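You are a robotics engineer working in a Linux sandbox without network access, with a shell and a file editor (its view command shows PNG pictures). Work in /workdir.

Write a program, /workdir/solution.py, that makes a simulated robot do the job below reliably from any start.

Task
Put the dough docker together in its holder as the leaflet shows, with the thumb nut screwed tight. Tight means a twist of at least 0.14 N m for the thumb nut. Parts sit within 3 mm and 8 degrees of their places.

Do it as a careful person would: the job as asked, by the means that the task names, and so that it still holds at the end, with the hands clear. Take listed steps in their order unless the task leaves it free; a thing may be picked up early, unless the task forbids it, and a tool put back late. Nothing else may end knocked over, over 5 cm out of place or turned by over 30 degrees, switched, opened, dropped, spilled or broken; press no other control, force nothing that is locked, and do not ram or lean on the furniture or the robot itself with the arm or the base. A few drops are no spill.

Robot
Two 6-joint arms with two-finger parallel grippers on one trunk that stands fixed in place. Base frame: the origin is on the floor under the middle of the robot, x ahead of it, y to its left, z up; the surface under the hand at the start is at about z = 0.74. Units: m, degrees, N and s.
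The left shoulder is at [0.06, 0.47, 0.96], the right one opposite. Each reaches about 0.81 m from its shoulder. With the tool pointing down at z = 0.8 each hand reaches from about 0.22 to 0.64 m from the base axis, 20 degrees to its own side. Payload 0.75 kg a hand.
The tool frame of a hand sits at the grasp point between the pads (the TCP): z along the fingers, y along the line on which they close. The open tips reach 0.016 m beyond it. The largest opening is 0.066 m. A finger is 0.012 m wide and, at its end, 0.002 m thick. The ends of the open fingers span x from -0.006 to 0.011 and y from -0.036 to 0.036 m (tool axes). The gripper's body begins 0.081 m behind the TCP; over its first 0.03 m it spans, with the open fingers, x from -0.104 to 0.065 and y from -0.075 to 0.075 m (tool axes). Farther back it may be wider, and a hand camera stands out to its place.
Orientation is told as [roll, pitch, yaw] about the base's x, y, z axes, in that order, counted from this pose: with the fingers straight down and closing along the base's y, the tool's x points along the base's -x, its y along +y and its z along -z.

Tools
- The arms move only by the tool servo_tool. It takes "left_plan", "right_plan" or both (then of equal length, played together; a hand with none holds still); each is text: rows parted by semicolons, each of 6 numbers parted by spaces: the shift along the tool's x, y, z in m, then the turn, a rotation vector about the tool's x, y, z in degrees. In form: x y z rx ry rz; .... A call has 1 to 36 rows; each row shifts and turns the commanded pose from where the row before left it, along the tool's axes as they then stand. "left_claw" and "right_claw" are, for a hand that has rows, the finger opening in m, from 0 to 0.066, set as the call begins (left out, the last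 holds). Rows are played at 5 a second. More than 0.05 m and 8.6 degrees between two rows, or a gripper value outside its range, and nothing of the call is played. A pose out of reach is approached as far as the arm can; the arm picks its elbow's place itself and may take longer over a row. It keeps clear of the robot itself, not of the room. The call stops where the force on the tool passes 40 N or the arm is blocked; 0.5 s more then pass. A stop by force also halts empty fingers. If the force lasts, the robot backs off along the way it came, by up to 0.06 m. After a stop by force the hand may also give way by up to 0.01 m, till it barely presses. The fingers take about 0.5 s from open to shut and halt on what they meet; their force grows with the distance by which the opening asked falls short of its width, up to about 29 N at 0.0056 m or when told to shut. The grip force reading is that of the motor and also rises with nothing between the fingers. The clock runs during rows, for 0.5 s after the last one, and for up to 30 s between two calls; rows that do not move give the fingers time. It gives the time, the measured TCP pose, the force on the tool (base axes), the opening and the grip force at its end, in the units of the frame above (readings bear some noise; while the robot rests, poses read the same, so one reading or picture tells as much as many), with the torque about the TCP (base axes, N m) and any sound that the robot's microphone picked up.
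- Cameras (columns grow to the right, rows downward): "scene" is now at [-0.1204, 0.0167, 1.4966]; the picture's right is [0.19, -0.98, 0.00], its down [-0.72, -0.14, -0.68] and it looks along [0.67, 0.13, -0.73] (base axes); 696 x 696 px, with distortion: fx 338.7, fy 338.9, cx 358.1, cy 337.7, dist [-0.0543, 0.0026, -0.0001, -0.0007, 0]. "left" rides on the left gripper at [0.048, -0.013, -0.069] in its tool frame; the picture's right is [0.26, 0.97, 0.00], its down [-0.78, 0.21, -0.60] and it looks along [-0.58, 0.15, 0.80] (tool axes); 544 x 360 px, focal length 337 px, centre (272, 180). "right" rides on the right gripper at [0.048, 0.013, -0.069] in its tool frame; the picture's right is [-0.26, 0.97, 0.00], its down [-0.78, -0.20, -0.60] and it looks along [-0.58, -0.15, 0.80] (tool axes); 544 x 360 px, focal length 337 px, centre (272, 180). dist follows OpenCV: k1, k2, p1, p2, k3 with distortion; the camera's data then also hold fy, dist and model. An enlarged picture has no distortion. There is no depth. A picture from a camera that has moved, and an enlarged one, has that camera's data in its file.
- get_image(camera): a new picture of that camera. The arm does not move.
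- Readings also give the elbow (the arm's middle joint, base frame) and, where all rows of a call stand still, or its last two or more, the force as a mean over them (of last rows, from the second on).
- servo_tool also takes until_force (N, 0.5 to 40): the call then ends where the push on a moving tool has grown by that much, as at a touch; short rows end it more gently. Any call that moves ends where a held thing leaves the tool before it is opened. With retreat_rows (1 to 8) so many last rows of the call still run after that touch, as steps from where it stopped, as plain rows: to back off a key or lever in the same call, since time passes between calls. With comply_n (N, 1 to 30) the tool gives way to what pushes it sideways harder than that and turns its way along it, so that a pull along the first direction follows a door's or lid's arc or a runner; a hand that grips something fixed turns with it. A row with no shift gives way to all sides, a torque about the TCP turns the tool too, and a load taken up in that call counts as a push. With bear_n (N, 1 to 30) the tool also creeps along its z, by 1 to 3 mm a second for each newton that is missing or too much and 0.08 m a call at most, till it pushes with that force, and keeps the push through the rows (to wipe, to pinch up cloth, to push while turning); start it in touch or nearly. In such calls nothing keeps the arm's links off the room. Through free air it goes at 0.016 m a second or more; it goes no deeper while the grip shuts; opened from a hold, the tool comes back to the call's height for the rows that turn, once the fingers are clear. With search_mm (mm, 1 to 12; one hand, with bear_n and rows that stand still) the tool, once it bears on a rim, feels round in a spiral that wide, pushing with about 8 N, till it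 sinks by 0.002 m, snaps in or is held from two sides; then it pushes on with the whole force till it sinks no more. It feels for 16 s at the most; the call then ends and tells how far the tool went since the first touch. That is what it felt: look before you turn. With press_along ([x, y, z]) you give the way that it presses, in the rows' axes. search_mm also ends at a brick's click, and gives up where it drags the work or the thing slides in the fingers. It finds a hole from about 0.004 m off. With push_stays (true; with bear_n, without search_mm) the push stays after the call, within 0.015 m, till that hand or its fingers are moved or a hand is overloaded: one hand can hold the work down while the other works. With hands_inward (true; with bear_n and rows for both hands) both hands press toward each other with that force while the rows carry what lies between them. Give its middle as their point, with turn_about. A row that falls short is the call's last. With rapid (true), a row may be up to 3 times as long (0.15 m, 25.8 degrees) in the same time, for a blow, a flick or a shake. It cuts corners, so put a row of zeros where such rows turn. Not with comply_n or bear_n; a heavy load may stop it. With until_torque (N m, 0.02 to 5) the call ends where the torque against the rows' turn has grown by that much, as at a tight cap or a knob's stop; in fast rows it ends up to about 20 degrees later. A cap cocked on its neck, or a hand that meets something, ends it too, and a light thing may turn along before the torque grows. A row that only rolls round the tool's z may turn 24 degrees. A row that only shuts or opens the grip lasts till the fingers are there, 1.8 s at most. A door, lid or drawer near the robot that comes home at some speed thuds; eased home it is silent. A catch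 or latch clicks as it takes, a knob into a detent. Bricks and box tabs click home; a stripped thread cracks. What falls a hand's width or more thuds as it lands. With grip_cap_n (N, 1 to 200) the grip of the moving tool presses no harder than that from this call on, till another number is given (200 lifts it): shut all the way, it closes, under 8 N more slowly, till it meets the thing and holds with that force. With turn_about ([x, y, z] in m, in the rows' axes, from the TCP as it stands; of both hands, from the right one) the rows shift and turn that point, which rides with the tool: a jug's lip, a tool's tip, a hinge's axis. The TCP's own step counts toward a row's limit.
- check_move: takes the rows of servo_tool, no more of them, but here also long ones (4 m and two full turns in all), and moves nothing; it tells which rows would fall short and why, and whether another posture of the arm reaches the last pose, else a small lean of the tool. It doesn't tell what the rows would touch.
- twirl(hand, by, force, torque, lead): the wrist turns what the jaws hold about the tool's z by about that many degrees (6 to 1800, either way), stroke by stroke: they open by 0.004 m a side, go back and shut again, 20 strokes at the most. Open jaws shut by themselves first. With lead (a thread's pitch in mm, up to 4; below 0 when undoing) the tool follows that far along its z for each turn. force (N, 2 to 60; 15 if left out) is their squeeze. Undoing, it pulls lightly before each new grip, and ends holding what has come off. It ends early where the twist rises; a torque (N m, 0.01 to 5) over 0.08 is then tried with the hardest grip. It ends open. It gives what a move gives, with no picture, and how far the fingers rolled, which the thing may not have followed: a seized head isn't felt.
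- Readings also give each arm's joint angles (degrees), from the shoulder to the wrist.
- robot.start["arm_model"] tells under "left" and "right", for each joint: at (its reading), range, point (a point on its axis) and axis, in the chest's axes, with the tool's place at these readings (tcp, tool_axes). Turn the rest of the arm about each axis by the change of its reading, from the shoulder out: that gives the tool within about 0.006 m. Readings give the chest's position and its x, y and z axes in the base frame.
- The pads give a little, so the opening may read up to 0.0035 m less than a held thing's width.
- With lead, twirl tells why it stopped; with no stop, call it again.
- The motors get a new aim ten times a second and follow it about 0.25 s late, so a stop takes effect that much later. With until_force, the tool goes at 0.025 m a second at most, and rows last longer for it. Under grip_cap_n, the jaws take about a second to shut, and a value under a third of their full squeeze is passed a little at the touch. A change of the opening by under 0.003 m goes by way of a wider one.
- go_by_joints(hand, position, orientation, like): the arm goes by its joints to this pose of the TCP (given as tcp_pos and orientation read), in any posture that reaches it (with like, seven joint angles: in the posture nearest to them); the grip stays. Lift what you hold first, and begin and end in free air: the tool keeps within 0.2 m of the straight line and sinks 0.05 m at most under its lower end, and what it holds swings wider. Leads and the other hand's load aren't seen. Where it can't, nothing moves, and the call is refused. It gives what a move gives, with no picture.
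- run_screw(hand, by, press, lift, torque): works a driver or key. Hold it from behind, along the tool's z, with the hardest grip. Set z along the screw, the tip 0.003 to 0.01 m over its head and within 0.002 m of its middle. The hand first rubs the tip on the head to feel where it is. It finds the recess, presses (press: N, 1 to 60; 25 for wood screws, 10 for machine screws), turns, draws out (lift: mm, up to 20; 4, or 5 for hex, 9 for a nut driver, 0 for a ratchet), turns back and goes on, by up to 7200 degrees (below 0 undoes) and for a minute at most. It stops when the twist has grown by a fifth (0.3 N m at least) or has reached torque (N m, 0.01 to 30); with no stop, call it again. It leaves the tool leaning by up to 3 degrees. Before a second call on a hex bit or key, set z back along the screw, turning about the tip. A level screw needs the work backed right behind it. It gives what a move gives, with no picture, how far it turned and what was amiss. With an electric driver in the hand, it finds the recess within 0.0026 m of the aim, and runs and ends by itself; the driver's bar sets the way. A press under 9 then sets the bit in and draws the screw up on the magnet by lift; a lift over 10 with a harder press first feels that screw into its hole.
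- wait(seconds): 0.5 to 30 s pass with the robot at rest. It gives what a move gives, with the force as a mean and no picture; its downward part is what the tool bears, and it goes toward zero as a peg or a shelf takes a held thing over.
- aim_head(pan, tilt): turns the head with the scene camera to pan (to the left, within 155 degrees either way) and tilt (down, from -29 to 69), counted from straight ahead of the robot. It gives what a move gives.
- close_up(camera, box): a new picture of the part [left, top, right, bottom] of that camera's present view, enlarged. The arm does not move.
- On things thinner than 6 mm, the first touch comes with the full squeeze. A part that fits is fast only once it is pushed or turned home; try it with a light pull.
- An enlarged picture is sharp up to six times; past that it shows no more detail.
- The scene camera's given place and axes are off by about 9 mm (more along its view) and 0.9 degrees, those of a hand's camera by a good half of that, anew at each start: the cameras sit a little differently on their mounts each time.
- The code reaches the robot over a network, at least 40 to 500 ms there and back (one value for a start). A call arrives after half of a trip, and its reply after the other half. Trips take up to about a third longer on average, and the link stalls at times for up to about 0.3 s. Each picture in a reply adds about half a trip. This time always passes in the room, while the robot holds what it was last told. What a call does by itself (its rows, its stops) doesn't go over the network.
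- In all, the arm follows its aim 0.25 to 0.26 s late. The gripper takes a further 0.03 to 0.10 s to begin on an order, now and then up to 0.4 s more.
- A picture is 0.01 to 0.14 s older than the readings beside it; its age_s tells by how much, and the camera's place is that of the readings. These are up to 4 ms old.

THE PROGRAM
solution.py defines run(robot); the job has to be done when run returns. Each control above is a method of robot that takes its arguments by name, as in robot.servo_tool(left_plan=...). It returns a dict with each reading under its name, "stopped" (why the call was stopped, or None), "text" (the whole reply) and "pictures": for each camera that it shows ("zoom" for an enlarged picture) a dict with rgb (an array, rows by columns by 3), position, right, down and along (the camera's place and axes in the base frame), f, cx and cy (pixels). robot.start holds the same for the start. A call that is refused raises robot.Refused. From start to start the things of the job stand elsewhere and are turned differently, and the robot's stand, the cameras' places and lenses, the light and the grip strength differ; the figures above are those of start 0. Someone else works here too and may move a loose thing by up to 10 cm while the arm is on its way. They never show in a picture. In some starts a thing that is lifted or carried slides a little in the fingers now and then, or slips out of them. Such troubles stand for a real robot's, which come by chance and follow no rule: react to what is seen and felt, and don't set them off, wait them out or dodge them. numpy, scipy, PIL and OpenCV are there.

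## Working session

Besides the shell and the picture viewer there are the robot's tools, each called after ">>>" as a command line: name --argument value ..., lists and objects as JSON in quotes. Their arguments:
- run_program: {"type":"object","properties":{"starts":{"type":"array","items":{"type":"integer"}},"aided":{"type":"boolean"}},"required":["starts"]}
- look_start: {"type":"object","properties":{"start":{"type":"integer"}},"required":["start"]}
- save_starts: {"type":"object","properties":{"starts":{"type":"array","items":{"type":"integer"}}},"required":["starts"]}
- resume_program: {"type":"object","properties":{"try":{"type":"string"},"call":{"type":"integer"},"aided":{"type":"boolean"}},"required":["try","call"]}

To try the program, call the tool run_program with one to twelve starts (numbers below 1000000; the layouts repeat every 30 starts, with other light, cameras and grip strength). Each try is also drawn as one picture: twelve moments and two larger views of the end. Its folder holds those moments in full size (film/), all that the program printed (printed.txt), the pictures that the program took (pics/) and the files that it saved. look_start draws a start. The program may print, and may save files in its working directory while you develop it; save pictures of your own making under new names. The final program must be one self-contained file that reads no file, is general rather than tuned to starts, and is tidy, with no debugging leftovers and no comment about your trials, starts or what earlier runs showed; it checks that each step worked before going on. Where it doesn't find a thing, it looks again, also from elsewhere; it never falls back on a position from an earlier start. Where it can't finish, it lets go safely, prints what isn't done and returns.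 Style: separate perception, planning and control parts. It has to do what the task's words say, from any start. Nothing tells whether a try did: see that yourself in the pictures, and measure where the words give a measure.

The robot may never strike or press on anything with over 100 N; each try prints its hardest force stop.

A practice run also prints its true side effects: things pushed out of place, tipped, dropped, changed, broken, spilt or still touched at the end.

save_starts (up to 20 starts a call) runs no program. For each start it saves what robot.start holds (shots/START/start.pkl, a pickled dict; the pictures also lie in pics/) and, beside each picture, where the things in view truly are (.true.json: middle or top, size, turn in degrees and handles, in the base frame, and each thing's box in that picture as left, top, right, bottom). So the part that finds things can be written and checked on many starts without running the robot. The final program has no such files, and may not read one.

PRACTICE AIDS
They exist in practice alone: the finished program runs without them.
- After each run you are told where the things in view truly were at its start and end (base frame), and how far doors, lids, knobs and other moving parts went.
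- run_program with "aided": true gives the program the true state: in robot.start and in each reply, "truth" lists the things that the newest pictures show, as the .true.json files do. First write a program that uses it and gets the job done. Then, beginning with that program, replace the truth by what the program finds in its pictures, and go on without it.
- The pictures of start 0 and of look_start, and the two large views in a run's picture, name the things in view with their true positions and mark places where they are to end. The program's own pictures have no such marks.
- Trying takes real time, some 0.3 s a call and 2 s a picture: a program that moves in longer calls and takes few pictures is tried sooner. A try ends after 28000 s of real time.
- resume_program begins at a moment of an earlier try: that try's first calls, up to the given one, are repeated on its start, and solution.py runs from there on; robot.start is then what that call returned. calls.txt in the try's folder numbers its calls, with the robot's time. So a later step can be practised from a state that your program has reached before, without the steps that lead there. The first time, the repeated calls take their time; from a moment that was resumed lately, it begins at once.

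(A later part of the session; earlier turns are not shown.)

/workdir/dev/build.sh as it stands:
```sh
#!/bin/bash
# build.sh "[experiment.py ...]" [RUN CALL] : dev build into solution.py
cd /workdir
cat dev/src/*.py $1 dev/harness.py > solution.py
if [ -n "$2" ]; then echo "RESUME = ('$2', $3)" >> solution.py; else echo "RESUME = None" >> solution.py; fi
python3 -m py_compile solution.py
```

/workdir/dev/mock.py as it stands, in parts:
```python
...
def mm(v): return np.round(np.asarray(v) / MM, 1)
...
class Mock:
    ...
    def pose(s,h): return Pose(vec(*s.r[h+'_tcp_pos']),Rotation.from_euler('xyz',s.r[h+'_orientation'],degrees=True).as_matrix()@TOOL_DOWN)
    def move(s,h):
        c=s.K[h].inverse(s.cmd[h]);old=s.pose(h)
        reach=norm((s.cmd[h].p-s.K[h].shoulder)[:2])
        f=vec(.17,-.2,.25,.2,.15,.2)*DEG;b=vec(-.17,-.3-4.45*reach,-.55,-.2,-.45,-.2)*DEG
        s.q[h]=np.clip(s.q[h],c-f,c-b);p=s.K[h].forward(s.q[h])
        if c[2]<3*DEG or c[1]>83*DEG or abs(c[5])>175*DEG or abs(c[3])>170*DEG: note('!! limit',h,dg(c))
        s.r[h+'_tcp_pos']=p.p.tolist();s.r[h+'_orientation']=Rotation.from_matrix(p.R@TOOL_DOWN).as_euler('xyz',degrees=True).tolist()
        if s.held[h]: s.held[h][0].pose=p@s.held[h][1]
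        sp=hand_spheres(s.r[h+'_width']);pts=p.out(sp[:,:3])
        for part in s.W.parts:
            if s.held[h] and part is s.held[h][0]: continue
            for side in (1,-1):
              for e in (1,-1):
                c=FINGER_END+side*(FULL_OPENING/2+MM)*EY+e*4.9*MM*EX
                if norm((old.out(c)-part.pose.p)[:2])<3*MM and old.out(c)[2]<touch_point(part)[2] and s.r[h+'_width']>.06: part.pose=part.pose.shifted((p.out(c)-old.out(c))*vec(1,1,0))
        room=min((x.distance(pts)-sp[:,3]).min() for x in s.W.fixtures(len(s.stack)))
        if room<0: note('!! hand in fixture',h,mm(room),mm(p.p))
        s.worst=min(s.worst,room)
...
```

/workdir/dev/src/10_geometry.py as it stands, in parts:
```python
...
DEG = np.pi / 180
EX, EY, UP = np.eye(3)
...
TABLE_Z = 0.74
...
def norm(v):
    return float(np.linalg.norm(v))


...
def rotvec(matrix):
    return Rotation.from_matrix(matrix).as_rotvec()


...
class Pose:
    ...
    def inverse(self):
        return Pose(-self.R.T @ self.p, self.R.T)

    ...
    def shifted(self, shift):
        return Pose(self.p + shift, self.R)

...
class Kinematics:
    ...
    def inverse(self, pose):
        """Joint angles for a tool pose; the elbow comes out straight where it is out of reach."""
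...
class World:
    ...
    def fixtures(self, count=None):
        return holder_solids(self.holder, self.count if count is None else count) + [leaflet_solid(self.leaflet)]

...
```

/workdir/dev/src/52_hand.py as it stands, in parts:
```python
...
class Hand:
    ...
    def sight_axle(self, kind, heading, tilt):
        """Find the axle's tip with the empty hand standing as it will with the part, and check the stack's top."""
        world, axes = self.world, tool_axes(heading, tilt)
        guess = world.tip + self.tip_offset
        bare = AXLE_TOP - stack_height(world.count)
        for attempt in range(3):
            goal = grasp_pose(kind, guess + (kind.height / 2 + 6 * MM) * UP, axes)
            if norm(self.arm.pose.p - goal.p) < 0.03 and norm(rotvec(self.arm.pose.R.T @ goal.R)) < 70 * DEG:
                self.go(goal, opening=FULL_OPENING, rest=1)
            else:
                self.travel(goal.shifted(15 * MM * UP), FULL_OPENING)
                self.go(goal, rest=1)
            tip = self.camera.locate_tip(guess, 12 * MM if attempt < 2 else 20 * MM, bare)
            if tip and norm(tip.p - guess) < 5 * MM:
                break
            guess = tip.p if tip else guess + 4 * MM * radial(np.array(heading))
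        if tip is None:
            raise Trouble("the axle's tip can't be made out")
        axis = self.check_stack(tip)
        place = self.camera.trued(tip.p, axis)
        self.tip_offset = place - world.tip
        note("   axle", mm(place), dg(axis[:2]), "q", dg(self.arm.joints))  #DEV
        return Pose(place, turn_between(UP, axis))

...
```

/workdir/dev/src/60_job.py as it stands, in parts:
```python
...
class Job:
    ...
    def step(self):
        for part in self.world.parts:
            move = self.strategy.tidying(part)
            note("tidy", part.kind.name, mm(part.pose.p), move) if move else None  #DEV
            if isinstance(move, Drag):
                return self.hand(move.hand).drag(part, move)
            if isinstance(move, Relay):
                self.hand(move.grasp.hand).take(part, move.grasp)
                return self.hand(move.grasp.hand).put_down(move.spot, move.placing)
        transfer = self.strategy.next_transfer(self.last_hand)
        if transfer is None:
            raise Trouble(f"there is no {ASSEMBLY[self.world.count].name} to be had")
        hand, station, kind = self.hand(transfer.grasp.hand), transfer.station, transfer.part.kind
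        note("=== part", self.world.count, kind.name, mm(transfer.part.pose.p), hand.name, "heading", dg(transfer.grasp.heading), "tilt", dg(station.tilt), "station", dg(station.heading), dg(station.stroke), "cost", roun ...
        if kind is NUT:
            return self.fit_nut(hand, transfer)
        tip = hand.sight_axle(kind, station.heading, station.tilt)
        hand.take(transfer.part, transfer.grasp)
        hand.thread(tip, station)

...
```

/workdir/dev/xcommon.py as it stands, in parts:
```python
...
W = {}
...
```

```bash
cd /workdir; python3 - <<'E'
import re
p='dev/src/52_hand.py';s=open(p).read()
s=s.replace("""            if norm(self.arm.pose.p - goal.p) < 0.03 and norm(rotvec(self.arm.pose.R.T @ goal.R)) < 70 * DEG:
""","""            if norm(self.arm.pose.p - goal.p) < 0.03 and np.abs(self.arm.kinematics.inverse(goal) - self.arm.joints).max() < 70 * DEG:
""")
open(p,'w').write(s)
p='dev/src/60_job.py';s=open(p).read()
s=s.replace("""mm(part.pose.p), move) if move else None""","""mm(part.pose.p), type(move).__name__, round(move.cost, 1), mm(move.shift if isinstance(move, Drag) else move.spot)) if move else None""")
open(p,'w').write(s)
p='dev/mock.py';s=open(p).read()
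s=s.replace("""        s.r[h+'_tcp_pos']=p.p.tolist()""","""        s.r[h+'_force']=[0,0,0]
        if s.held[h]:
            pen=TABLE_Z+s.held[h][0].kind.height/2-(p@s.held[h][1]).p[2]
            if pen>0: p=p.shifted(pen*UP);s.r[h+'_force']=[0,0,pen*1700]
        s.r[h+'_tcp_pos']=p.p.tolist()""")
s=s.replace("s.W.fixtures(len(s.stack))","s.W.fixtures(max(len(s.stack)-1,0))")
open(p,'w').write(s)
E
timeout 280 python3 dev/mock.py 2 -v 2>&1 | cut -c1-220 | head -70
```

```text
[   4   37.4] tidy end bush [ 525.7 -127.2  745. ] Relay 0.4 [ 290.  -130.   745.5]
[   6   46.2]    miss [-0.   0.2  0.1] F [0, 0, 0]
[   7   47.8]    miss [-0.1  0.2 -0. ] F [0, 0, 0]
[   8   49.6]    grip end bush 27.0 0.0 [0, 0, np.float64(0.8499999999999064)]
[  13   61.8]    lower 7.0 [0.1 0.2 7.1] [0, 0, 0]
[  14   63.0]    lower 4.5 [0.1 0.2 4.6] [0, 0, 0]
[  15   64.2]    lower 2.0 [0.1 0.2 2.1] [0, 0, 0]
[  16   65.4]    lower -0.5 [ 0.   0.2 -0.4] [0, 0, 0]
[  17   66.6]    lower -3.0 [-0.   0.1 -0.5] [0, 0, np.float64(4.190024013156313)]
[  18   67.8]    lower -5.5 [-0.1 -0.  -0.5] [0, 0, np.float64(11.940268085204742)]
[  19   68.8] put [ 289.8 -130.   740. ]
[  22   73.8] tidy wheel spacer [524.5  34.3 745. ] Drag 4.8 [49.5 49.5  0. ]
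[  24   85.6] !! out of view wheel spacer [161.0707  13.3612]
[  25   87.4]    miss [-0.   0.1 -0.1] F [0, 0, 0]
[  26   89.0]    miss [-0. -0. -0.] F [0, 0, 0]
[  27   90.4]    touch [-0. -0. -2.] [0, 0, 0]
[  28   94.0]    dragged [ 0. -0. -2.] [0, 0, 0]
[  30   97.0] tidy wheel spacer [ 656.2 -134.3  745. ] Relay 4.0 [270. -70. 745.]
[  34  115.0]    miss [ 0. -0.  0.] F [0, 0, 0]
[  35  116.6]    miss [-0. -0. -0.] F [0, 0, 0]
[  36  118.4]    grip wheel spacer 20.0 0.0 [0, 0, 0]
[  42  133.2]    lower 7.0 [ 0. -0.  7.] [0, 0, 0]
[  43  134.4]    lower 4.5 [ 0.  -0.1  4.4] [0, 0, 0]
[  44  135.6]    lower 2.0 [ 0. -0.  2.] [0, 0, 0]
[  45  136.8]    lower -0.5 [ 0.  -0.1  0. ] [0, 0, np.float64(0.9931239814154225)]
[  46  138.0]    lower -3.0 [0. 0. 0.] [0, 0, np.float64(5.963431307622525)]
[  47  139.0] put [270. -70. 740.]
[  50  143.8] tidy end bush [596.5 -27.5 745. ] Relay 1.6 [390.  -70.  745.5]
[  52  152.6]    miss [ 0. -0.  0.] F [0, 0, 0]
[  53  154.2]    miss [ 0. -0.  0.] F [0, 0, 0]
[  54  156.0]    grip end bush 27.0 0.0 [0, 0, np.float64(0.8499999999999064)]
[  59  168.0]    lower 7.0 [ 0. -0.  7.] [0, 0, 0]
[  60  169.2]    lower 4.5 [ 0.  -0.   4.5] [0, 0, 0]
[  61  170.4]    lower 2.0 [ 0. -0.  2.] [0, 0, 0]
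[  62  171.6]    lower -0.5 [ 0.  -0.  -0.5] [0, 0, np.float64(0.0007584702301111079)]
[  63  172.8]    lower -3.0 [ 0.  -0.  -0.5] [0, 0, np.float64(4.251314257691396)]
[  64  174.0]    lower -5.5 [ 0.   0.1 -0.5] [0, 0, np.float64(11.778737210616551)]
[  65  175.0] put [390.  -69.9 740. ]
[  68  180.0] tidy thumb nut [513.6 108.1 750. ] Relay 5.0 [390. 250. 750.]
[  71  194.0]    miss [ 0. -0. -0.] F [0, 0, 0]
[  72  196.0]    miss [-0. -0. -0.] F [0, 0, 0]
[  73  197.8]    grip thumb nut 28.0 0.0 [0, 0, 0]
[  78  208.0]    lower 7.0 [-0. -0.  7.] [0, 0, 0]
[  79  209.2]    lower 4.5 [-0.1 -0.1  4.6] [0, 0, 0]
[  80  210.4]    lower 2.0 [-0. -0.  2.] [0, 0, 0]
[  81  211.6]    lower -0.5 [-0.  -0.1 -0. ] [0, 0, np.float64(0.7612691543763761)]
[  82  212.8]    lower -3.0 [-0.1 -0.1 -0. ] [0, 0, np.float64(5.549983911216949)]
[  83  213.8] put [389.9 249.8 740. ]
[  86  219.0] === part 0 end bush [ 289.8 -130.   745.5] left heading 85.0 tilt 25.0 station 120.0 0.0 cost 0.3
[  89  230.0]    axle [450. 170. 933.] [0. 0.] q [ -32.7   24.3   85.4  -15.    48.7 -144.9]
[  91  236.4]    miss [ 0. -0.  0.] F [0, 0, 0]
[  92  238.0]    miss [ 0. -0.  0.] F [0, 0, 0]
[  93  239.8]    grip end bush 27.0 0.0 [0, 0, 0]
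[  97  248.8]    miss [ 0. -0.  0.] F [0, 0, 0]
[  98  250.4]    on tip [ 0. -0. -8.] [0, 0, 0] 0
[  99  252.6]    down [  0.  -0. -70.] [0, 0, 0] 27.0
[ 101  256.0] === part 1 pin wheel [478.3 327.1 746. ] left heading 55.0 tilt 20.0 station 122.0 0.0 cost 0.1
[ 102  258.0]    stack 1 0.0
[ 102  258.0]    axle [450. 170. 933.] [-0.  0.] q [ -34.1   26.5   80.9   -9.8   54.6 -151.6]
[ 104  265.0]    miss [ 0. -0.  0.] F [0, 0, 0]
[ 105  266.8]    miss [ 0. -0.  0.] F [0, 0, 0]
[ 106  268.6]    grip pin wheel 33.0 0.0 [0, 0, 0]
[ 110  278.2]    miss [ 0. -0.  0.] F [0, 0, 0]
[ 111  279.8]    on tip [ 0.1  0.2 -8. ] [0, 0, 0] 0
[ 112  282.0]    down [  0.  -0. -70.] [0, 0, 0] 33.0
[ 114  285.4] === part 2 wheel spacer [270. -70. 745.] left heading 45.0 tilt 20.0 station 120.0 0.0 cost 0.1
[ 115  287.4]    stack 2 0.0
[ 115  287.4]    axle [450. 170. 933.] [-0.  0.] q [ -33.7   26.6   80.7  -10.6   55.1 -149. ]
[ 117  293.6]    miss [ 0. -0.  0.] F [0, 0, 0]
[ 118  295.2]    miss [0. 0. 0.] F [0, 0, 0]
```

```bash
cd /workdir
cat >> dev/harness.py <<'E'

Job.MOST_TROUBLES = 3
E
dev/build.sh ""; (timeout 1500 python3 dev/mock.py 0 1 3 4 5 6 7 8 9 10 11 12 13 14 15 16 17 18 19 > /tmp/mock.txt 2>&1 &)
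```

```text
(no output)
```

>>> run_program --starts '[0,2,11]' --aided true

```text
start 0: the program crashed; ended at 750 s after 390 calls; force stops 0; side effects: none; picture: runs/016_start0/film.png
truly, at the start (base frame, m): end bush middle [0.599, -0.159, 0.745], turned 2.0 degrees; pin wheel middle [0.222, 0.221, 0.746], turned -2.0 degrees; wheel spacer middle [0.269, 0.471, 0.745], turned 8.0 degrees; pin wheel middle [0.369, 0.412, 0.746], turned 83.0 degrees; wheel spacer middle [0.327, 0.273, 0.745], turned -48.0 degrees; pin wheel middle [0.453, 0.236, 0.746], turned 40.0 degrees; wheel spacer middle [0.38, -0.11, 0.745], turned 77.0 degrees; pin wheel middle [0.509, 0.425, 0.746], turned -175.0 degrees; wheel spacer middle [0.267, 0.095, 0.745], turned -99.0 degrees; pin wheel middle [0.542, 0.229, 0.746], turned 96.0 degrees; wheel spacer middle [0.513, 0.055, 0.745], turned 0.0 degrees; pin wheel middle [0.233, 0.309, 0.746], turned -74.0 degrees; end bush middle [0.255, -0.132, 0.745], turned -15.0 degrees; thumb nut middle [0.319, -0.024, 0.75], turned -105.0 degrees; docker frame middle [0.4, 0.074, 0.842], turned -90.0 degrees; flower batter mould middle [0.375, -0.29, 0.759], turned -110.0 degrees
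truly, at the end (base frame, m): end bush middle [0.269, -0.068, 0.745], turned 173.0 degrees; pin wheel middle [0.222, 0.221, 0.746], turned -2.0 degrees; wheel spacer middle [0.401, 0.17, 0.827], turned 53.0 degrees; pin wheel middle [0.402, 0.17, 0.817], turned -3.0 degrees; wheel spacer middle [0.401, 0.169, 0.806], turned -74.0 degrees; pin wheel middle [0.403, 0.169, 0.86], turned -2.0 degrees; wheel spacer middle [0.402, 0.17, 0.871], turned -48.0 degrees; pin wheel middle [0.401, 0.17, 0.795], turned 177.0 degrees; wheel spacer middle [0.267, 0.095, 0.745], turned -99.0 degrees; pin wheel middle [0.402, 0.169, 0.838], turned 147.0 degrees; wheel spacer middle [0.402, 0.17, 0.849], turned -179.0 degrees; pin wheel middle [0.233, 0.309, 0.746], turned -74.0 degrees; end bush middle [0.401, 0.17, 0.783], turned 84.0 degrees; thumb nut middle [0.319, -0.024, 0.75], turned -105.0 degrees; tomato dip middle [0.34, 0.555, 0.755], turned -90.0 degrees; docker frame middle [0.401, 0.073, 0.842], turned -91.0 degrees
truly, parts that move: pizza box right side turns from 90 (shut) to 0 (open) degrees: 0 at the start, 0 to 0 on the way, 0 at the end
Traceback (most recent call last):
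  File "solution.py", line 2025, in do
    self.step()
    ~~~~~~~~~^^
  File "solution.py", line 1996, in step
    hand.take(transfer.part, transfer.grasp)
    ~~~~~~~~~^^^^^^^^^^^^^^^^^^^^^^^^^^^^^^^
  File "solution.py", line 1642, in take
    raise Trouble(f"the fingers don't get down to the {kind.name}")
<run_path>.Trouble: the fingers don't get down to the pin wheel

The above exception was the direct cause of the following exception:

Traceback (most recent call last):
  File "solution.py", line 2103, in run
    _run(Recorder(robot))
    ~~~~^^^^^^^^^^^^^^^^^
  File "solution.py", line 2036, in run
    job.do()
    ~~~~~~^^
  File "solution.py", line 2031, in do
    raise Trouble(str(trouble)) from trouble
<run_path>.Trouble: the fingers don't get down to the pin wheel

start 2: the program crashed; ended at 320 s after 180 calls; force stops 1, the hardest at 40 N; side effects: none; picture: runs/016_start2/film.png
truly, at the start (base frame, m): end bush middle [0.527, -0.127, 0.745], turned -98.0 degrees; pin wheel middle [0.589, 0.168, 0.746], turned 98.0 degrees; wheel spacer middle [0.523, 0.038, 0.745], turned 81.0 degrees; pin wheel middle [0.277, 0.224, 0.746], turned -78.0 degrees; wheel spacer middle [0.342, 0.001, 0.745], turned 130.0 degrees; pin wheel middle [0.479, 0.43, 0.746], turned -99.0 degrees; wheel spacer middle [0.39, 0.029, 0.745], turned -104.0 degrees; pin wheel middle [0.373, 0.168, 0.746], turned 6.0 degrees; wheel spacer middle [0.334, -0.084, 0.745], turned -56.0 degrees; pin wheel middle [0.47, 0.25, 0.746], turned 86.0 degrees; wheel spacer middle [0.657, -0.141, 0.745], turned 98.0 degrees; pin wheel middle [0.478, 0.326, 0.746], turned -7.0 degrees; end bush middle [0.595, -0.025, 0.745], turned 96.0 degrees; thumb nut middle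 [0.512, 0.109, 0.75], turned 55.0 degrees; docker frame middle [0.45, 0.074, 0.842], turned -90.0 degrees; flower batter mould middle [0.425, -0.29, 0.759], turned -110.0 degrees
truly, at the end (base frame, m): end bush middle [0.27, -0.111, 0.745], turned -8.0 degrees; pin wheel middle [0.589, 0.168, 0.746], turned 98.0 degrees; wheel spacer middle [0.541, 0.071, 0.745], turned 82.0 degrees; pin wheel middle [0.277, 0.224, 0.746], turned -78.0 degrees; wheel spacer middle [0.342, 0.001, 0.745], turned 130.0 degrees; pin wheel middle [0.479, 0.43, 0.746], turned -99.0 degrees; wheel spacer middle [0.39, 0.029, 0.745], turned -104.0 degrees; pin wheel middle [0.373, 0.168, 0.746], turned 6.0 degrees; wheel spacer middle [0.334, -0.084, 0.745], turned -56.0 degrees; pin wheel middle [0.47, 0.25, 0.746], turned 86.0 degrees; wheel spacer middle [0.296, 0.111, 0.745], turned -149.0 degrees; pin wheel middle [0.478, 0.326, 0.746], turned -7.0 degrees; end bush middle [0.395, -0.079, 0.745], turned 49.0 degrees; thumb nut middle [0.51, 0.11, 0.75], turned 55.0 degrees; docker frame middle [0.45, 0.074, 0.842], turned -90.0 degrees; dough docker leaflet middle [0.771, 0.16, 0.873], turned -88.0 degrees
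truly, parts that move: pizza box right front ear turns from 90 (shut) to 0 (open) degrees: 0 at the start, 0 to 0 on the way, 0 at the end; pizza box right side turns from 90 (shut) to 0 (open) degrees: 0 at the start, 0 to 0 on the way, 0 at the end
Traceback (most recent call last):
  File "solution.py", line 2025, in do
    self.step()
    ~~~~~~~~~^^
  File "solution.py", line 1986, in step
    self.hand(move.grasp.hand).take(part, move.grasp)
    ~~~~~~~~~~~~~~~~~~~~~~~~~~~~~~~^^^^^^^^^^^^^^^^^^
  File "solution.py", line 1642, in take
    raise Trouble(f"the fingers don't get down to the {kind.name}")
<run_path>.Trouble: the fingers don't get down to the wheel spacer

The above exception was the direct cause of the following exception:

Traceback (most recent call last):
  File "solution.py", line 2103, in run
    _run(Recorder(robot))
    ~~~~^^^^^^^^^^^^^^^^^
  File "solution.py", line 2036, in run
    job.do()
    ~~~~~~^^
  File "solution.py", line 2031, in do
    raise Trouble(str(trouble)) from trouble
<run_path>.Trouble: the fingers don't get down to the wheel spacer

start 11: the program crashed; ended at 731 s after 374 calls; force stops 0; side effects: none; picture: runs/016_start11/film.png
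truly, at the start (base frame, m): end bush middle [0.463, -0.294, 0.745], turned -137.0 degrees; pin wheel middle [0.327, -0.069, 0.746], turned -102.0 degrees; wheel spacer middle [0.323, 0.028, 0.745], turned -71.0 degrees; pin wheel middle [0.437, 0.075, 0.746], turned 6.0 degrees; wheel spacer middle [0.404, -0.399, 0.745], turned -39.0 degrees; pin wheel middle [0.28, -0.224, 0.746], turned -25.0 degrees; wheel spacer middle [0.322, -0.353, 0.745], turned 104.0 degrees; pin wheel middle [0.25, 0.094, 0.746], turned 130.0 degrees; wheel spacer middle [0.461, -0.206, 0.745], turned 110.0 degrees; pin wheel middle [0.419, -0.016, 0.746], turned -127.0 degrees; wheel spacer middle [0.5, -0.39, 0.745], turned 3.0 degrees; pin wheel middle [0.479, -0.127, 0.746], turned 6.0 degrees; end bush middle [0.274, -0.368, 0.745], turned -29.0 degrees; thumb nut middle [0.348, -0.421, 0.75], turned -168.0 degrees; docker frame middle [0.4, -0.226, 0.842], turned -90.0 degrees; pizza box middle [0.356, 0.46, 0.741], turned -90.0 degrees
truly, at the end (base frame, m): end bush middle [0.448, 0.004, 0.745], turned 48.0 degrees; pin wheel middle [0.398, -0.129, 0.817], turned -87.0 degrees; pin wheel middle [0.398, -0.129, 0.86], turned -91.0 degrees; pin wheel middle [0.398, -0.13, 0.838], turned 155.0 degrees; wheel spacer middle [0.322, -0.353, 0.745], turned 104.0 degrees; pin wheel middle [0.398, -0.13, 0.882], turned -60.0 degrees; wheel spacer middle [0.397, -0.129, 0.871], turned -36.0 degrees; pin wheel middle [0.399, -0.129, 0.795], turned -57.0 degrees; pin wheel middle [0.479, -0.127, 0.746], turned 6.0 degrees; end bush middle [0.4, -0.13, 0.783], turned -135.0 degrees; thumb nut middle [0.348, -0.421, 0.75], turned -168.0 degrees; docker frame middle [0.399, -0.226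, 0.842], turned -89.0 degrees; dough docker leaflet middle [0.67, -0.19, 0.873], turned -95.0 degrees; pinwheel middle [0.43, 0.666, 0.754], turned 175.0 degrees; pizza box left side middle [0.356, 0.577, 0.741], turned to 0.0 degrees (shut 90.0, open 0.0); baking tray middle [0.39, 0.702, 0.745], turned -90.0 degrees
truly, parts that move: pizza box left side turns from 90 (shut) to 0 (open) degrees: 0 at the start, 0 to 0 on the way, 0 at the end; pizza box left back ear turns from 90 (shut) to 0 (open) degrees: 0 at the start, 0 to 0 on the way, 0 at the end; pizza box right front ear turns from 90 (shut) to 0 (open) degrees: 0 at the start, 0 to 0 on the way, 0 at the end; pizza box right side turns from 90 (shut) to 0 (open) degrees: 0 at the start, 0 to 0 on the way, 0 at the end; pizza box right back ear turns from 90 (shut) to 0 (open) degrees: 0 at the start, 0 to 0 on the way, 0 at the end; pizza box left front ear turns from 90 (shut) to 0 (open) degrees: 0 at the start, 0 to 0 on the way, 0 at the end
Traceback (most recent call last):
  File "solution.py", line 2025, in do
    self.step()
    ~~~~~~~~~^^
  File "solution.py", line 1995, in step
    tip = hand.sight_axle(kind, station.heading, station.tilt)
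  File "solution.py", line 1755, in sight_axle
    axis = self.check_stack(tip)
  File "solution.py", line 1771, in check_stack
    raise Trouble(f"the {kind.name} does not show at its place on the axle")
<run_path>.Trouble: the pin wheel does not show at its place on the axle

The above exception was the direct cause of the following exception:

Traceback (most recent call last):
  File "solution.py", line 2103, in run
    _run(Recorder(robot))
    ~~~~^^^^^^^^^^^^^^^^^
  File "solution.py", line 2036, in run
    job.do()
    ~~~~~~^^
  File "solution.py", line 2031, in do
    raise Trouble(str(trouble)) from trouble
<run_path>.Trouble: the pin wheel does not show at its place on the axle
```

```bash
cd /workdir; cat /tmp/mock.txt; cut -c1-200 runs/016_start0/trace.txt | sed -n 1,125p
```

```text
0 stack 13 calls 228 pics 91 sim 588 cpu 18 least room 4.8
1 stack 13 calls 275 pics 94 sim 796 cpu 26 least room 4.7
3 stack 13 calls 217 pics 88 sim 627 cpu 14 least room 4.8
4 stack 13 calls 243 pics 91 sim 729 cpu 12 least room 4.8
5 stack 13 calls 242 pics 88 sim 712 cpu 15 least room 4.7
6 stack 13 calls 257 pics 94 sim 729 cpu 27 least room 4.8
7 stack 13 calls 230 pics 88 sim 656 cpu 12 least room 4.8
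8 stack 13 calls 221 pics 85 sim 675 cpu 19 least room 4.8
9 stack 13 calls 240 pics 91 sim 703 cpu 21 least room 4.8
10 stack 13 calls 256 pics 94 sim 703 cpu 15 least room 4.7
11 stack 13 calls 204 pics 85 sim 576 cpu 12 least room 4.8
12 stack 13 calls 236 pics 91 sim 662 cpu 15 least room 1.6
13 stack 13 calls 235 pics 91 sim 709 cpu 12 least room 4.8
14 stack 13 calls 273 pics 97 sim 752 cpu 16 least room 4.8
15 stack 13 calls 302 pics 106 sim 789 cpu 20 least room 4.8
16 stack 13 calls 222 pics 85 sim 666 cpu 13 least room 4.8
17 stack 13 calls 237 pics 91 sim 687 cpu 16 least room 4.8
18 stack 13 calls 233 pics 88 sim 677 cpu 13 least room 4.8
19 stack 13 calls 273 pics 97 sim 755 cpu 15 least room 4.8
[   8   13.4] holder (0.88, array([396.4, 170.1, 741.7]))
[  11   16.7] anchor 0.95 1.0
[  14   26.2]    holder by hand 0.73 (array([392.5, 167.5, 737. ]), array([1. , 1.1]))
[  14   26.2] holder [397.2 172.7 740. ] -90.4 leaflet [622. 162. 740.] -4.3
[  21   35.9]    + thumb nut [314.  -22.3 750. ]
[  21   35.9]    + pin wheel [450.5 238.4 746. ]
[  21   35.9]    + pin wheel [367.  415.3 746. ]
[  21   35.9]    + wheel spacer [ 375.  -109.3  745. ]
[  21   35.9]    + end bush [ 594.5 -159.9  745.5]
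[  21   35.9]    + wheel spacer [323.7 276.5 745. ]
[  21   35.9]    + wheel spacer [263.1  98.1 745. ]
[  21   35.9]    + wheel spacer [267.2 475.6 745. ]
[  21   35.9]    + pin wheel [507.5 427.4 746. ]
[  21   35.9]    + end bush [ 249.4 -130.7  745.5]
[  21   35.9]    + wheel spacer [509.   55.6 745. ]
[  21   35.9] survey {'end bush': 0, 'wheel spacer': 0, 'pin wheel': 3, 'thumb nut': 0}
[  23   50.4]    holder by hand 0.58 (array([416.3, 169.1, 771.4]), array([-0.9,  2.4]))
[  23   50.4]    + pin wheel [227.8 199.4 746. ]
[  23   50.4]    + pin wheel [525.6 195.9 746. ]
[  23   50.4] survey {'end bush': 0, 'wheel spacer': 0, 'pin wheel': 1, 'thumb nut': 0}
[  26   63.8]    holder by hand 0.74 (array([406.4, 161.3, 736.6]), array([-1. ,  0.6]))
[  26   63.8] survey {'end bush': 0, 'wheel spacer': 0, 'pin wheel': 1, 'thumb nut': 0}
[  28   71.2]    holder by hand 0.71 (array([400.9, 180.7, 741.9]), array([ 1.2, -3.4]))
[  28   71.2] survey {'end bush': 0, 'wheel spacer': 0, 'pin wheel': 1, 'thumb nut': 0}
[  31   83.5]    holder by hand 0.65 (array([413.9, 179.9, 744.9]), array([ 0.6, -0.9]))
[  31   83.5]    + pin wheel [230.1 312.2 746. ]
[  31   83.5] survey {'end bush': 0, 'wheel spacer': 0, 'pin wheel': 0, 'thumb nut': 0}
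[  31   83.5] tidy wheel spacer [ 375.  -109.3  745. ] Relay 0.5 [ 310.  -127.3  745. ]
[  33   92.6]    fit wheel spacer 0.94 (array([ 5.1, -0.1,  2. ]), array([0.6, 0.6]), np.float64(0.0)) {'exit': 0.46, 'bore': 1.0, 'rim': 1.0, 'foot': 1.0}
[  34   94.3]    miss [-0.1 -2.6 -0.5] F [-3.6, -3.4, 0.8]
[  35   95.3]    miss [0.9 0.9 0. ] F [-2.5, -2.7, 0.9]
[  36   95.3]    fit wheel spacer 0.98 (array([ 0.1, -0.7, -0.3]), array([0.8, 0.4]), np.float64(-0.0)) {'exit': 0.83, 'bore': 1.0, 'rim': 1.0, 'foot': 1.0}
[  37   96.4]    miss [-0.1  0.4 -0.2] F [0.5, 0.5, 1.7]
[  38   99.1]    grip wheel spacer 20.3 10.8 [-0.6, 1.1, 4.9]
[  43  107.5]    lower 7.0 [0.8 0.2 6.5] [-2.3, -2.0, 1.2]
[  44  108.5]    lower 4.5 [ 0.  -0.1  3.9] [-1.9, -2.1, 1.3]
[  45  109.5]    lower 2.0 [1.1 2.  1.6] [-1.5, -2.5, 3.5]
[  46  110.4]    lower -0.5 [1.8 2.1 0.9] [2.3, 3.4, 11.2]
[  50  113.9]    fit wheel spacer 0.96 (array([ 0.1, -0. ,  0.7]), array([-0.3,  0.2]), np.float64(-0.0)) {'exit': 0.85, 'bore': 1.0, 'rim': 1.0, 'foot': 0.82}
[  51  115.4] tidy end bush [ 594.5 -159.9  745.5] Relay 2.0 [250.   12.7 745.5]
[  53  122.2]    fit end bush 0.98 (array([ 3.4,  1.9, -0.9]), array([-0.5, -1.1]), np.float64(-0.0)) {'exit': 0.85, 'bore': 1.0, 'rim': 1.0}
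[  54  123.9]    miss [0.4 0.5 1.4] F [-2.2, -1.3, 1.6]
[  55  123.9]    fit end bush 0.93 (array([ 0.2, -0.3, -0.3]), array([-0.4, -2. ]), np.float64(-0.0)) {'exit': 0.38, 'bore': 1.0, 'rim': 1.0}
[  56  125.4]    miss [-3.  -1.1 -0.8] F [-3.1, 0.0, 8.2]
[  58  128.0] TROUBLE the fingers don't get down to the end bush
[  64  135.3]    + thumb nut [314.  -22.3 750. ]
[  64  135.3]    + pin wheel [450.4 238.4 746. ]
[  64  135.3]    + end bush [ 594.5 -159.9  745.5]
[  64  135.3]    + pin wheel [367.  415.3 746. ]
[  64  135.3]    + wheel spacer [ 306.1 -125.7  745. ]
[  64  135.3]    + wheel spacer [323.7 276.5 745. ]
[  64  135.3]    + wheel spacer [263.  98. 745.]
[  64  135.3]    + wheel spacer [267.2 475.6 745. ]
[  64  135.3]    + pin wheel [507.5 427.4 746. ]
[  64  135.3]    + end bush [ 249.4 -130.7  745.5]
[  64  135.3]    + wheel spacer [509.   55.6 745. ]
[  64  135.3] survey {'end bush': 0, 'wheel spacer': 0, 'pin wheel': 3, 'thumb nut': 0}
[  66  149.5]    holder by hand 0.74 (array([405.7, 163.7, 738. ]), array([0.9, 0.2]))
[  66  149.5]    + pin wheel [541.2 231.6 746. ]
[  66  149.5] survey {'end bush': 0, 'wheel spacer': 0, 'pin wheel': 2, 'thumb nut': 0}
[  69  162.9]    holder by hand 0.78 (array([412.5, 174.6, 744.8]), array([ 0.6, -0.3]))
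[  69  162.9] survey {'end bush': 0, 'wheel spacer': 0, 'pin wheel': 2, 'thumb nut': 0}
[  72  174.2]    holder by hand 0.72 (array([406.7, 176.1, 732.9]), array([ 1.4, -0. ]))
[  72  174.2] survey {'end bush': 0, 'wheel spacer': 0, 'pin wheel': 2, 'thumb nut': 0}
[  75  186.4]    holder by hand 0.76 (array([406.7, 170.6, 742. ]), array([ 1.1, -0.9]))
[  75  186.4] survey {'end bush': 0, 'wheel spacer': 0, 'pin wheel': 2, 'thumb nut': 0}
[  77  192.8]    holder by hand 0.86 (array([407.2, 162.5, 740. ]), array([ 1.1, -1.2]))
[  77  192.8] survey {'end bush': 0, 'wheel spacer': 0, 'pin wheel': 2, 'thumb nut': 0}
[  80  206.7]    holder by hand 0.86 (array([393.8, 182.1, 738. ]), array([ 1.2, -0.6]))
[  80  206.7]    + pin wheel [230.1 313.5 746. ]
[  80  206.7]    + pin wheel [218.4 225.7 746. ]
[  80  206.7] survey {'end bush': 0, 'wheel spacer': 0, 'pin wheel': 0, 'thumb nut': 0}
[  80  206.7] tidy end bush [ 594.5 -159.9  745.5] Relay 1.6 [270.  -67.3 745.5]
[  83  222.7]    fit end bush 0.99 (array([ 3.3,  1.4, -1.1]), array([-0.9, -1.1]), np.float64(0.0)) {'exit': 0.92, 'bore': 1.0, 'rim': 1.0}
[  84  224.4]    miss [ 0.8 -0.8 -0.1] F [0.4, 1.2, 1.2]
[  85  224.4]    fit end bush 0.94 (array([ 0.7, -0.1,  0.1]), array([-0.8, -2. ]), np.float64(-0.0)) {'exit': 0.54, 'bore': 1.0, 'rim': 1.0}
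[  86  225.5]    miss [-1.9 -0.1 -1.1] F [1.3, 1.6, 2.1]
[  87  226.4]    miss [-0.9 -0.1 -1.4] F [-1.3, 1.9, 5.9]
[  88  227.4]    miss [-0.9 -0.2 -1.3] F [-5.3, -3.9, 3.8]
[  90  230.7]    grip end bush 26.9 11.1 [-3.0, -2.6, 2.0]
[  95  243.6]    lower 7.0 [-0.1  0.6  6.7] [-2.3, -3.1, 2.0]
[  96  244.5]    lower 4.5 [2.7 1.4 4.9] [-0.2, 0.2, 1.3]
[  97  245.7]    lower 2.0 [ 0.4 -1.5  2.8] [0.1, -0.4, 1.8]
[  98  246.6]    lower -0.5 [0.3 1.2 2.6] [-2.5, -4.6, 5.4]
[ 102  250.1]    fit end bush 0.98 (array([0. , 0.1, 0. ]), array([2.5, 0.7]), np.float64(0.0)) {'exit': 0.85, 'bore': 1.0, 'rim': 1.0}
[ 103  251.6] tidy end bush [ 249.4 -130.7  745.5] Relay 2.9 [290.   32.7 745.5]
[ 105  256.0]    fit end bush 0.99 (array([5.4, 0.3, 1.5]), array([-0.5,  0.5]), np.float64(0.0)) {'exit': 0.92, 'bore': 1.0, 'rim': 1.0}
[ 106  257.7]    miss [-0.4  2.4 -0.1] F [-2.4, -3.1, 0.7]
[ 107  257.7]    fit end bush 0.96 (array([ 0.7, -0. ,  0.2]), array([-0.2,  0.7]), np.float64(-0.0)) {'exit': 0.67, 'bore': 1.0, 'rim': 1.0}
[ 108  258.8]    miss [1.6 1.3 1.1] F [-0.6, 0.0, 1.0]
[ 109  259.8]    miss [1.4 1.3 0.1] F [0.9, 1.9, 1.4]
[ 110  260.7]    miss [-0.5 -0.3  0. ] F [-0.1, 0.6, 0.0]
[ 111  263.1]    grip end bush 26.1 11.3 [0.9, 1.2, 5.7]
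[ 116  273.1]    lower 7.0 [-0.1  0.6  7. ] [0.9, 1.3, 1.0]
[ 117  274.1]    lower 4.5 [-0.4 -0.5  4.2] [-0.3, -1.0, 0.8]
[ 118  275.0]    lower 2.0 [-0.6 -0.8  2.9] [-1.3, -3.2, 4.6]
[ 119  276.0]    lower -0.5 [1.1 1.7 3. ] [-0.9, -0.7, 7.4]
[ 123  279.5]    fit end bush 0.99 (array([ 0.5, -1.1, -0.7]), array([ 2.2, -0.2]), np.float64(-0.0)) {'exit': 0.92, 'bore': 1.0, 'rim': 1.0}
[ 125  289.0] === part 0 end bush [292.1  33.4 745.5] left heading 100.0 tilt 15.0 station 320.0 0.0 cost 0.8
[ 128  294.5]    tip 0.93 (array([401.8, 171.3, 934.6]), array([ 4.6, -1.4,  1.6]), array([ 0.2, -0. ])) {'face': 0.91, 'cone': 1.0, 'flanks': 0.89}
[ 130  295.8]    tip 0.93 (array([401.5, 170.8, 935.4]), array([-0.3, -0.4,  0.8]), array([ 0.2, -0.1])) {'face': 0.94, 'cone': 0.97, 'flanks': 0.89}
[ 130  295.8]    axle [401.5 170.8 935.4] [ 0.2 -0.1] q [-40.8  44.2  51.3  -0.2  99.6  -0.8]
[ 132  302.0]    fit end bush 0.98 (array([-2.1,  2.4,  1.5]), array([ 1.6, -0.2]), np.float64(-0.0)) {'exit': 0.83, 'bore': 1.0, 'rim': 1.0}
[ 133  303.7]    miss [-0.6  1.  -2.7] F [-0.4, -0.3, 1.5]
[ 134  304.7]    miss [ 1.5 -0.5  0.4] F [-2.6, 3.2, 1.0]
[ 135  304.7]    fit end bush 0.99 (array([-0.5,  0.2, -0. ]), array([ 2.1, -0.5]), np.float64(0.0)) {'exit': 1.0, 'bore': 1.0, 'rim': 1.0, 'foot': 0.92}
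[ 136  305.8]    miss [1.  0.5 0.8] F [0.7, -0.5, 1.3]
[ 137  306.8]    miss [ 0.5  0.4 -1. ] F [0.3, 0.4, 7.6]
[ 138  309.1]    grip end bush 27.3 11.5 [1.3, -0.7, 8.4]
[ 142  317.5]    fit end bush 0.94 (array([ 1.7, -0.5, -0.3]), array([-0.8, -0.1]), np.float64(-0.0)) {'exit': 0.62, 'bore': 1.0, 'rim': 0.98}
[ 143  319.1]    miss [ 0.8 -1.2  0.8] F [-0.1, -0.8, 1.1]
[ 144  320.1]    miss [ 0.1  1.7 -0.9] F [-0.5, 0.2, -0.4]
[ 145  321.0]    miss [-0.2  1.2 -1. ] F [-4.1, 2.7, -0.3]
[ 147  323.6]    on tip [-0.3 -1.  -6.9] [1.1, -0.4, 2.0] 0.0
[ 148  325.6]    down [ -0.4  -0.  -70.4] [0.7, -0.5, 1.7] 27.3
[ 150  328.7] === part 1 pin wheel [507.5 427.4 746. ] left heading 5.0 tilt 20.0 station -0.4 0.0 cost 0.1
[ 152  332.5]    tip 0.92 (array([400.6, 170.9, 936. ]), array([-1. ,  0.1,  0.6]), array([ 0.6, -0.7])) {'face': 1.0, 'cone': 0.97, 'flanks': 0.79}
[ 153  332.5]    fit end bush 1.0 (array([-0.8, -0.8, -0.5]), array([ 0.5, -1.3]), np.float64(-0.0)) {'rim': 1.0}
[ 153  332.5]    stack 1 0.5
[ 153  332.5]    axle [400.6 170.9 936. ] [ 0.9 -0.5] q [-35.8  45.1  51.6 -11.6 100.  -35.8]
[ 155  336.8]    fit pin wheel 0.96 (array([ 1.6, -2.5,  0.8]), array([0.3, 0.3]), np.float64(7.6)) {'exit': 1.0, 'bore': 1.0, 'rim': 0.93, 'pins': 0.97}
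[ 156  339.0]    miss [ 1.1 -0.  -0.5] F [-5.3, -0.1, 1.3]
[ 157  339.0]    fit pin wheel 0.82 (array([ 0.2, -0.7, -0. ]), array([1.5, 0.9]), np.float64(7.4)) {'exit': 0.15, 'bore': 1.0, 'rim': 0.83, 'pins': 0.84}
[ 158  340.1]    miss [ 1.6 -0.5 -0. ] F [-5.1, 0.1, 1.2]
[ 159  341.0]    miss [ 0.4 -0.3  0.6] F [-1.2, 0.0, 0.2]
```

```bash
cd /workdir; cat > dev/tr.sh <<'E'
#!/bin/bash
# tr.sh RUN [from to] : compact trace
f=$(ls -d /workdir/runs/$1* | head -1)/trace.txt
awk -v a=${2:-0} -v b=${3:-99999} '{n=substr($0,2,4)+0; if(n>=a&&n<=b)print}' $f | sed -E "s/array\(//g; s/np.float64\(([^)]*)\)/\1/g; s/\]\)/]/g; s/, +/ /g; s/ +/ /g; s/\[ /[/g; s/ \]/]/g; s/'//g" | cut -c1-${W:-170}
E
chmod +x dev/tr.sh; dev/tr.sh 016_start0 160 | grep -v -E "miss|\+ |holder by|survey" | sed -E 's/\{.*//'
```

```text
[160 343.4] grip pin wheel 55.4 10.4 [3.1 -0.2 4.1]
[164 349.7] fit pin wheel 0.8 ([-0.4 -0.3 0.4] [0.2 1.1] -0.5) 
[169 355.5] on tip [0.9 0.6 -8.6] [1.9 -1.7 1.2] -1.0
[170 357.5] down [0. -0.2 -68.4] [1.1 -0.4 1.6] 55.4
[172 360.6] === part 2 wheel spacer [323.7 276.5 745.] left heading 25.0 tilt 20.0 station 0.0 0.0 cost 0.1
[174 362.3] tip 0.89 ([402. 171.2 936.] [1.3 0.3 -0.] [1. -0.7]) 
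[175 362.3] fit pin wheel 0.72 ([-0.5 -0.6 0.9] [1.8 0.3] -0.0) 
[175 362.3] stack 2 -0.9
[175 362.3] axle [402.1 171.2 936.] [1.2 -0.4] q [-35.8 44.7 51.3 -11.5 100.3 -36.3]
[177 366.3] fit wheel spacer 0.96 ([2.6 -2.5 1.5] [-0.1 -1.2] -0.0) 
[179 368.0] fit wheel spacer 0.98 ([0.9 0.9 -0.] [0.8 -1.2] -0.0) 
[184 374.3] grip wheel spacer 19.5 11.1 [-2.0 1.0 4.4]
[188 380.4] fit wheel spacer 0.99 ([0.9 0.1 0.] [1.3 -1.] -0.0) 
[193 386.4] on tip [-0.6 0.6 -7.4] [1.6 -0.1 2.2] -0.3
[194 388.4] down [0.2 -0.8 -70.9] [1.0 -0.5 0.4] 19.5
[196 391.5] === part 3 pin wheel [367. 415.3 746.] left heading 0.0 tilt 20.0 station 276.8 0.0 cost 0.1
[199 397.5] tip 0.95 ([402. 170.1 934.8] [-0.2 -1.1 -1.3] [0.4 0.2]) 
[200 397.5] fit wheel spacer 1.0 ([0. -0.1 -1.] [0.7 0.2] -0.0) 
[200 397.5] stack 3 1.0
[200 397.5] axle [402. 170.2 934.8] [0.4 0.2] q [-46.7 44.1 52.1 11.7 99.9 37.]
[202 402.0] fit pin wheel 0.93 ([2.2 -3.6 0.5] [0.5 -1.2] -4.7) 
[206 406.1] fit pin wheel 0.81 ([-0.3 0.8 0.6] [1.6 0.4] -4.5) 
[210 411.3] grip pin wheel 55.4 9.9 [1.5 -0.7 3.7]
[214 418.4] fit pin wheel 0.68 ([1.7 -0.7 -1.4] [-1.2 0.9] 0.2) 
[216 421.6] on tip [-0.3 0.2 -9.7] [2.0 -0.9 1.8] 1.7
[217 423.5] down [0.6 -0.6 -70.] [1.0 -1.1 1.6] 55.4
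[219 426.4] === part 4 wheel spacer [267.2 475.6 745.] left heading 315.0 tilt 20.0 station 0.0 0.0 cost 0.1
[222 432.0] tip 0.96 ([402.2 171.3 935.6] [0.2 1.2 0.8] [1.1 -0.6]) 
[223 432.0] fit pin wheel 0.68 ([0.3 -0.6 -1.1] [-0.2 0.5] -0.5) 
[223 432.0] stack 4 1.1
[223 432.0] axle [402.4 171.3 935.6] [0.9 -0.2] q [-35.7 44.7 51.3 -11.8 100.3 -36.2]
[225 437.2] fit wheel spacer 0.97 ([2.6 -5.1 0.6] [-0.4 0.1] -0.0) 
[227 438.9] fit wheel spacer 0.99 ([0.3 0.3 0.3] [-0.5 -0.6] -0.0) 
[230 443.3] grip wheel spacer 20.3 10.6 [0.1 0.3 0.9]
[234 449.9] fit wheel spacer 1.0 ([-0.6 0.2 -0.3] [0.5 -0.1] 0.0) 
[239 455.8] on tip [-1.7 0.2 -8.9] [4.5 -4.4 0.9] -1.4
[240 457.9] down [-0.3 0.9 -71.7] [1.5 -1.1 1.7] 20.3
[242 461.2] === part 5 pin wheel [541.2 231.6 746.] left heading 60.0 tilt 20.0 station 113.7 0.0 cost 0.1
[245 467.6] tip 0.85 ([399.7 171.6 935.] [-2.7 0.3 -0.6] [2.1 0.5]) 
[246 467.6] fit wheel spacer 1.0 ([0.5 -0.1 -2.5] [1.9 0.8] 0.0) 
[246 467.6] stack 5 2.4
[246 467.6] axle [400. 171.7 934.9] [1.8 0.6] q [-36.4 20.4 88.9 -12.4 53.9 -144.4]
[248 471.4] fit pin wheel 0.93 ([0.4 -2.3 0.7] [2.3 -1.3] 7.9) 
[251 474.4] fit pin wheel 0.78 ([-1.4 1.2 -0.2] [2.4 -1.4] 8.6) 
[255 479.7] grip pin wheel 55.0 10.3 [-0.7 -0.6 6.6]
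[259 485.8] fit pin wheel 0.75 ([-1.4 -0.2 -0.5] [1.7 -0.1] -1.2) 
[264 491.6] on tip [-0.7 0.3 -8.1] [-0.5 -0.2 2.6] -0.9
[265 493.6] down [0.2 -0.3 -69.6] [0.9 -1.2 1.2] 55.0
[267 496.5] === part 6 wheel spacer [509. 55.6 745.] left heading 85.0 tilt 25.0 station 265.0 0.0 cost 0.3
[270 505.2] tip 0.97 ([402.8 170.9 934.6] [2.8 -0.8 -0.3] [0.4 0.2]) 
[271 505.2] fit pin wheel 0.67 ([0.4 -0.3 -2.8] [-2.2 0.4] 0.3) 
[271 505.2] stack 6 2.8
[271 505.2] axle [402.7 171. 934.6] [-0.3 0.4] q [-49.6 44.8 52.5 17.7 100.6 45.8]
[273 513.0] fit wheel spacer 0.91 ([2.5 0.4 1.3] [0.2 0.2] -0.0) 
[276 515.8] fit wheel spacer 0.99 ([1.4 -0.6 0.5] [2.2 -0.1] 0.0) 
[278 519.5] grip wheel spacer 20.3 11.1 [0.6 0.4 5.5]
[282 529.2] fit wheel spacer 0.95 ([1. -1.5 -0.2] [-0.3 0.4] -0.0) 
[287 535.1] on tip [0.5 -1. -4.1] [0.8 -0.4 2.3] -2.2
[288 537.1] down [-1.5 -0.5 -69.6] [0.7 -1.1 1.0] 20.3
[290 540.2] === part 7 pin wheel [450.4 238.4 746.] left heading 50.0 tilt 25.0 station 9.6 0.0 cost 0.2
[293 546.3] tip 0.92 ([402.3 171.4 936.] [-0.5 0.5 1.4] [1.5 -0.5]) 
[294 546.3] fit wheel spacer 1.0 ([-0. 0.3 -1.8] [1.4 -0.6] 0.0) 
[294 546.3] stack 7 1.8
[294 546.3] axle [402.5 171.3 936.] [1.5 -0.6] q [-33.2 46.1 50. -17.1 102.2 -43.9]
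[296 549.6] fit pin wheel 0.9 ([1.6 -1.3 -0.] [2.9 -1.4] 11.9) 
[298 551.6] fit pin wheel 0.77 ([-1.7 1.1 1.] [3.9 1.3] 12.6) 
[303 558.1] grip pin wheel 55.0 10.6 [3.2 -0.7 5.3]
[307 564.1] fit pin wheel 0.79 ([0.2 0.3 -1.6] [-1.3 -0.6] -1.4) 
[312 570.1] on tip [0.1 -0.4 -7.4] [2.7 -1.3 -1.7] 0.1
[313 572.2] down [1.5 -0.9 -67.1] [-0.1 0.4 1.6] 55.0
[315 575.1] === part 8 wheel spacer [306.1 -125.7 745.] left heading 90.0 tilt 25.0 station 265.0 0.0 cost 0.6
[318 580.9] tip 0.92 ([404.3 170.2 934.1] [1.8 -1.2 -1.9] [0.5 0.3]) 
[319 580.9] fit pin wheel 0.67 ([-0.9 0. -2.2] [2.8 -2.9] -1.1) 
[319 580.9] stack 8 2.2
[319 580.9] axle [404.7 170. 934.1] [1.5 -0.5] q [-49.5 45.2 51.4 17.9 101.1 46.3]
[321 589.1] fit wheel spacer 0.91 ([4.6 0.8 1.8] [0.4 0.2] -0.0) 
[323 590.8] fit wheel spacer 0.94 ([0.6 -0.7 0.3] [2.3 0.3] 0.0) 
[328 597.2] grip wheel spacer 20.3 10.6 [-3.8 4.6 1.7]
[332 607.1] fit wheel spacer 0.95 ([1.3 -1.8 0.7] [1.6 -0.2] -0.0) 
[337 613.0] on tip [-0.6 -1.4 -6.2] [-1.1 0.1 1.5] -1.2
[338 614.8] down [-0.3 -0.3 -60.3] [-1.0 -0.5 2.3] 20.3
[340 617.9] === part 9 pin wheel [230.1 313.5 746.] left heading 0.0 tilt 25.0 station 14.0 0.0 cost 0.4
[343 623.8] tip 0.86 ([404.6 170.8 936.9] [-0. 0.7 2.7] [0.1 -6.]) 
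[344 623.8] fit wheel spacer 1.0 ([-2.1 -5. -3.6] [0.2 -5.9] 0.0) 
[344 623.8] stack 9 3.3
[344 623.8] axle [404.9 170.3 936.8] [1.5 -2.6] q [-32.8 45.2 51.3 -18.1 100.2 -47.1]
[346 628.2] fit pin wheel 0.9 ([2.8 -3.4 0.3] [4.6 1.6] -12.0) 
[350 632.1] fit pin wheel 0.71 ([-4.5 -2.3 -1.] [6. 1.5] -11.9) 
[353 636.1] TROUBLE the fingers dont get down to the pin wheel
[379 730.9] === part 9 pin wheel [224.4 315.3 746.] left heading 0.0 tilt 30.0 station 254.4 0.0 cost 0.5
[382 737.5] tip 0.91 ([404.1 170.1 935.2] [-0.7 -0.3 -1.6] [0.7 0.2]) 
[383 737.5] fit wheel spacer 1.0 ([-0.2 0.1 -3.] [0.5 0.1] -0.0) 
[383 737.5] stack 9 3.0
[383 737.5] axle [404.3 170.1 935.2] [0.7 0.1] q [-52.2 45.3 53.4 24.3 99.6 53.7]
[385 743.2] fit pin wheel 0.84 ([8.5 -5. -0.3] [4.3 1.9] -12.1) 
[387 745.3] fit pin wheel 0.78 ([-3.9 -3.2 -0.5] [4.1 2.5] -11.9) 
[390 749.5] TROUBLE the fingers dont get down to the pin wheel
```

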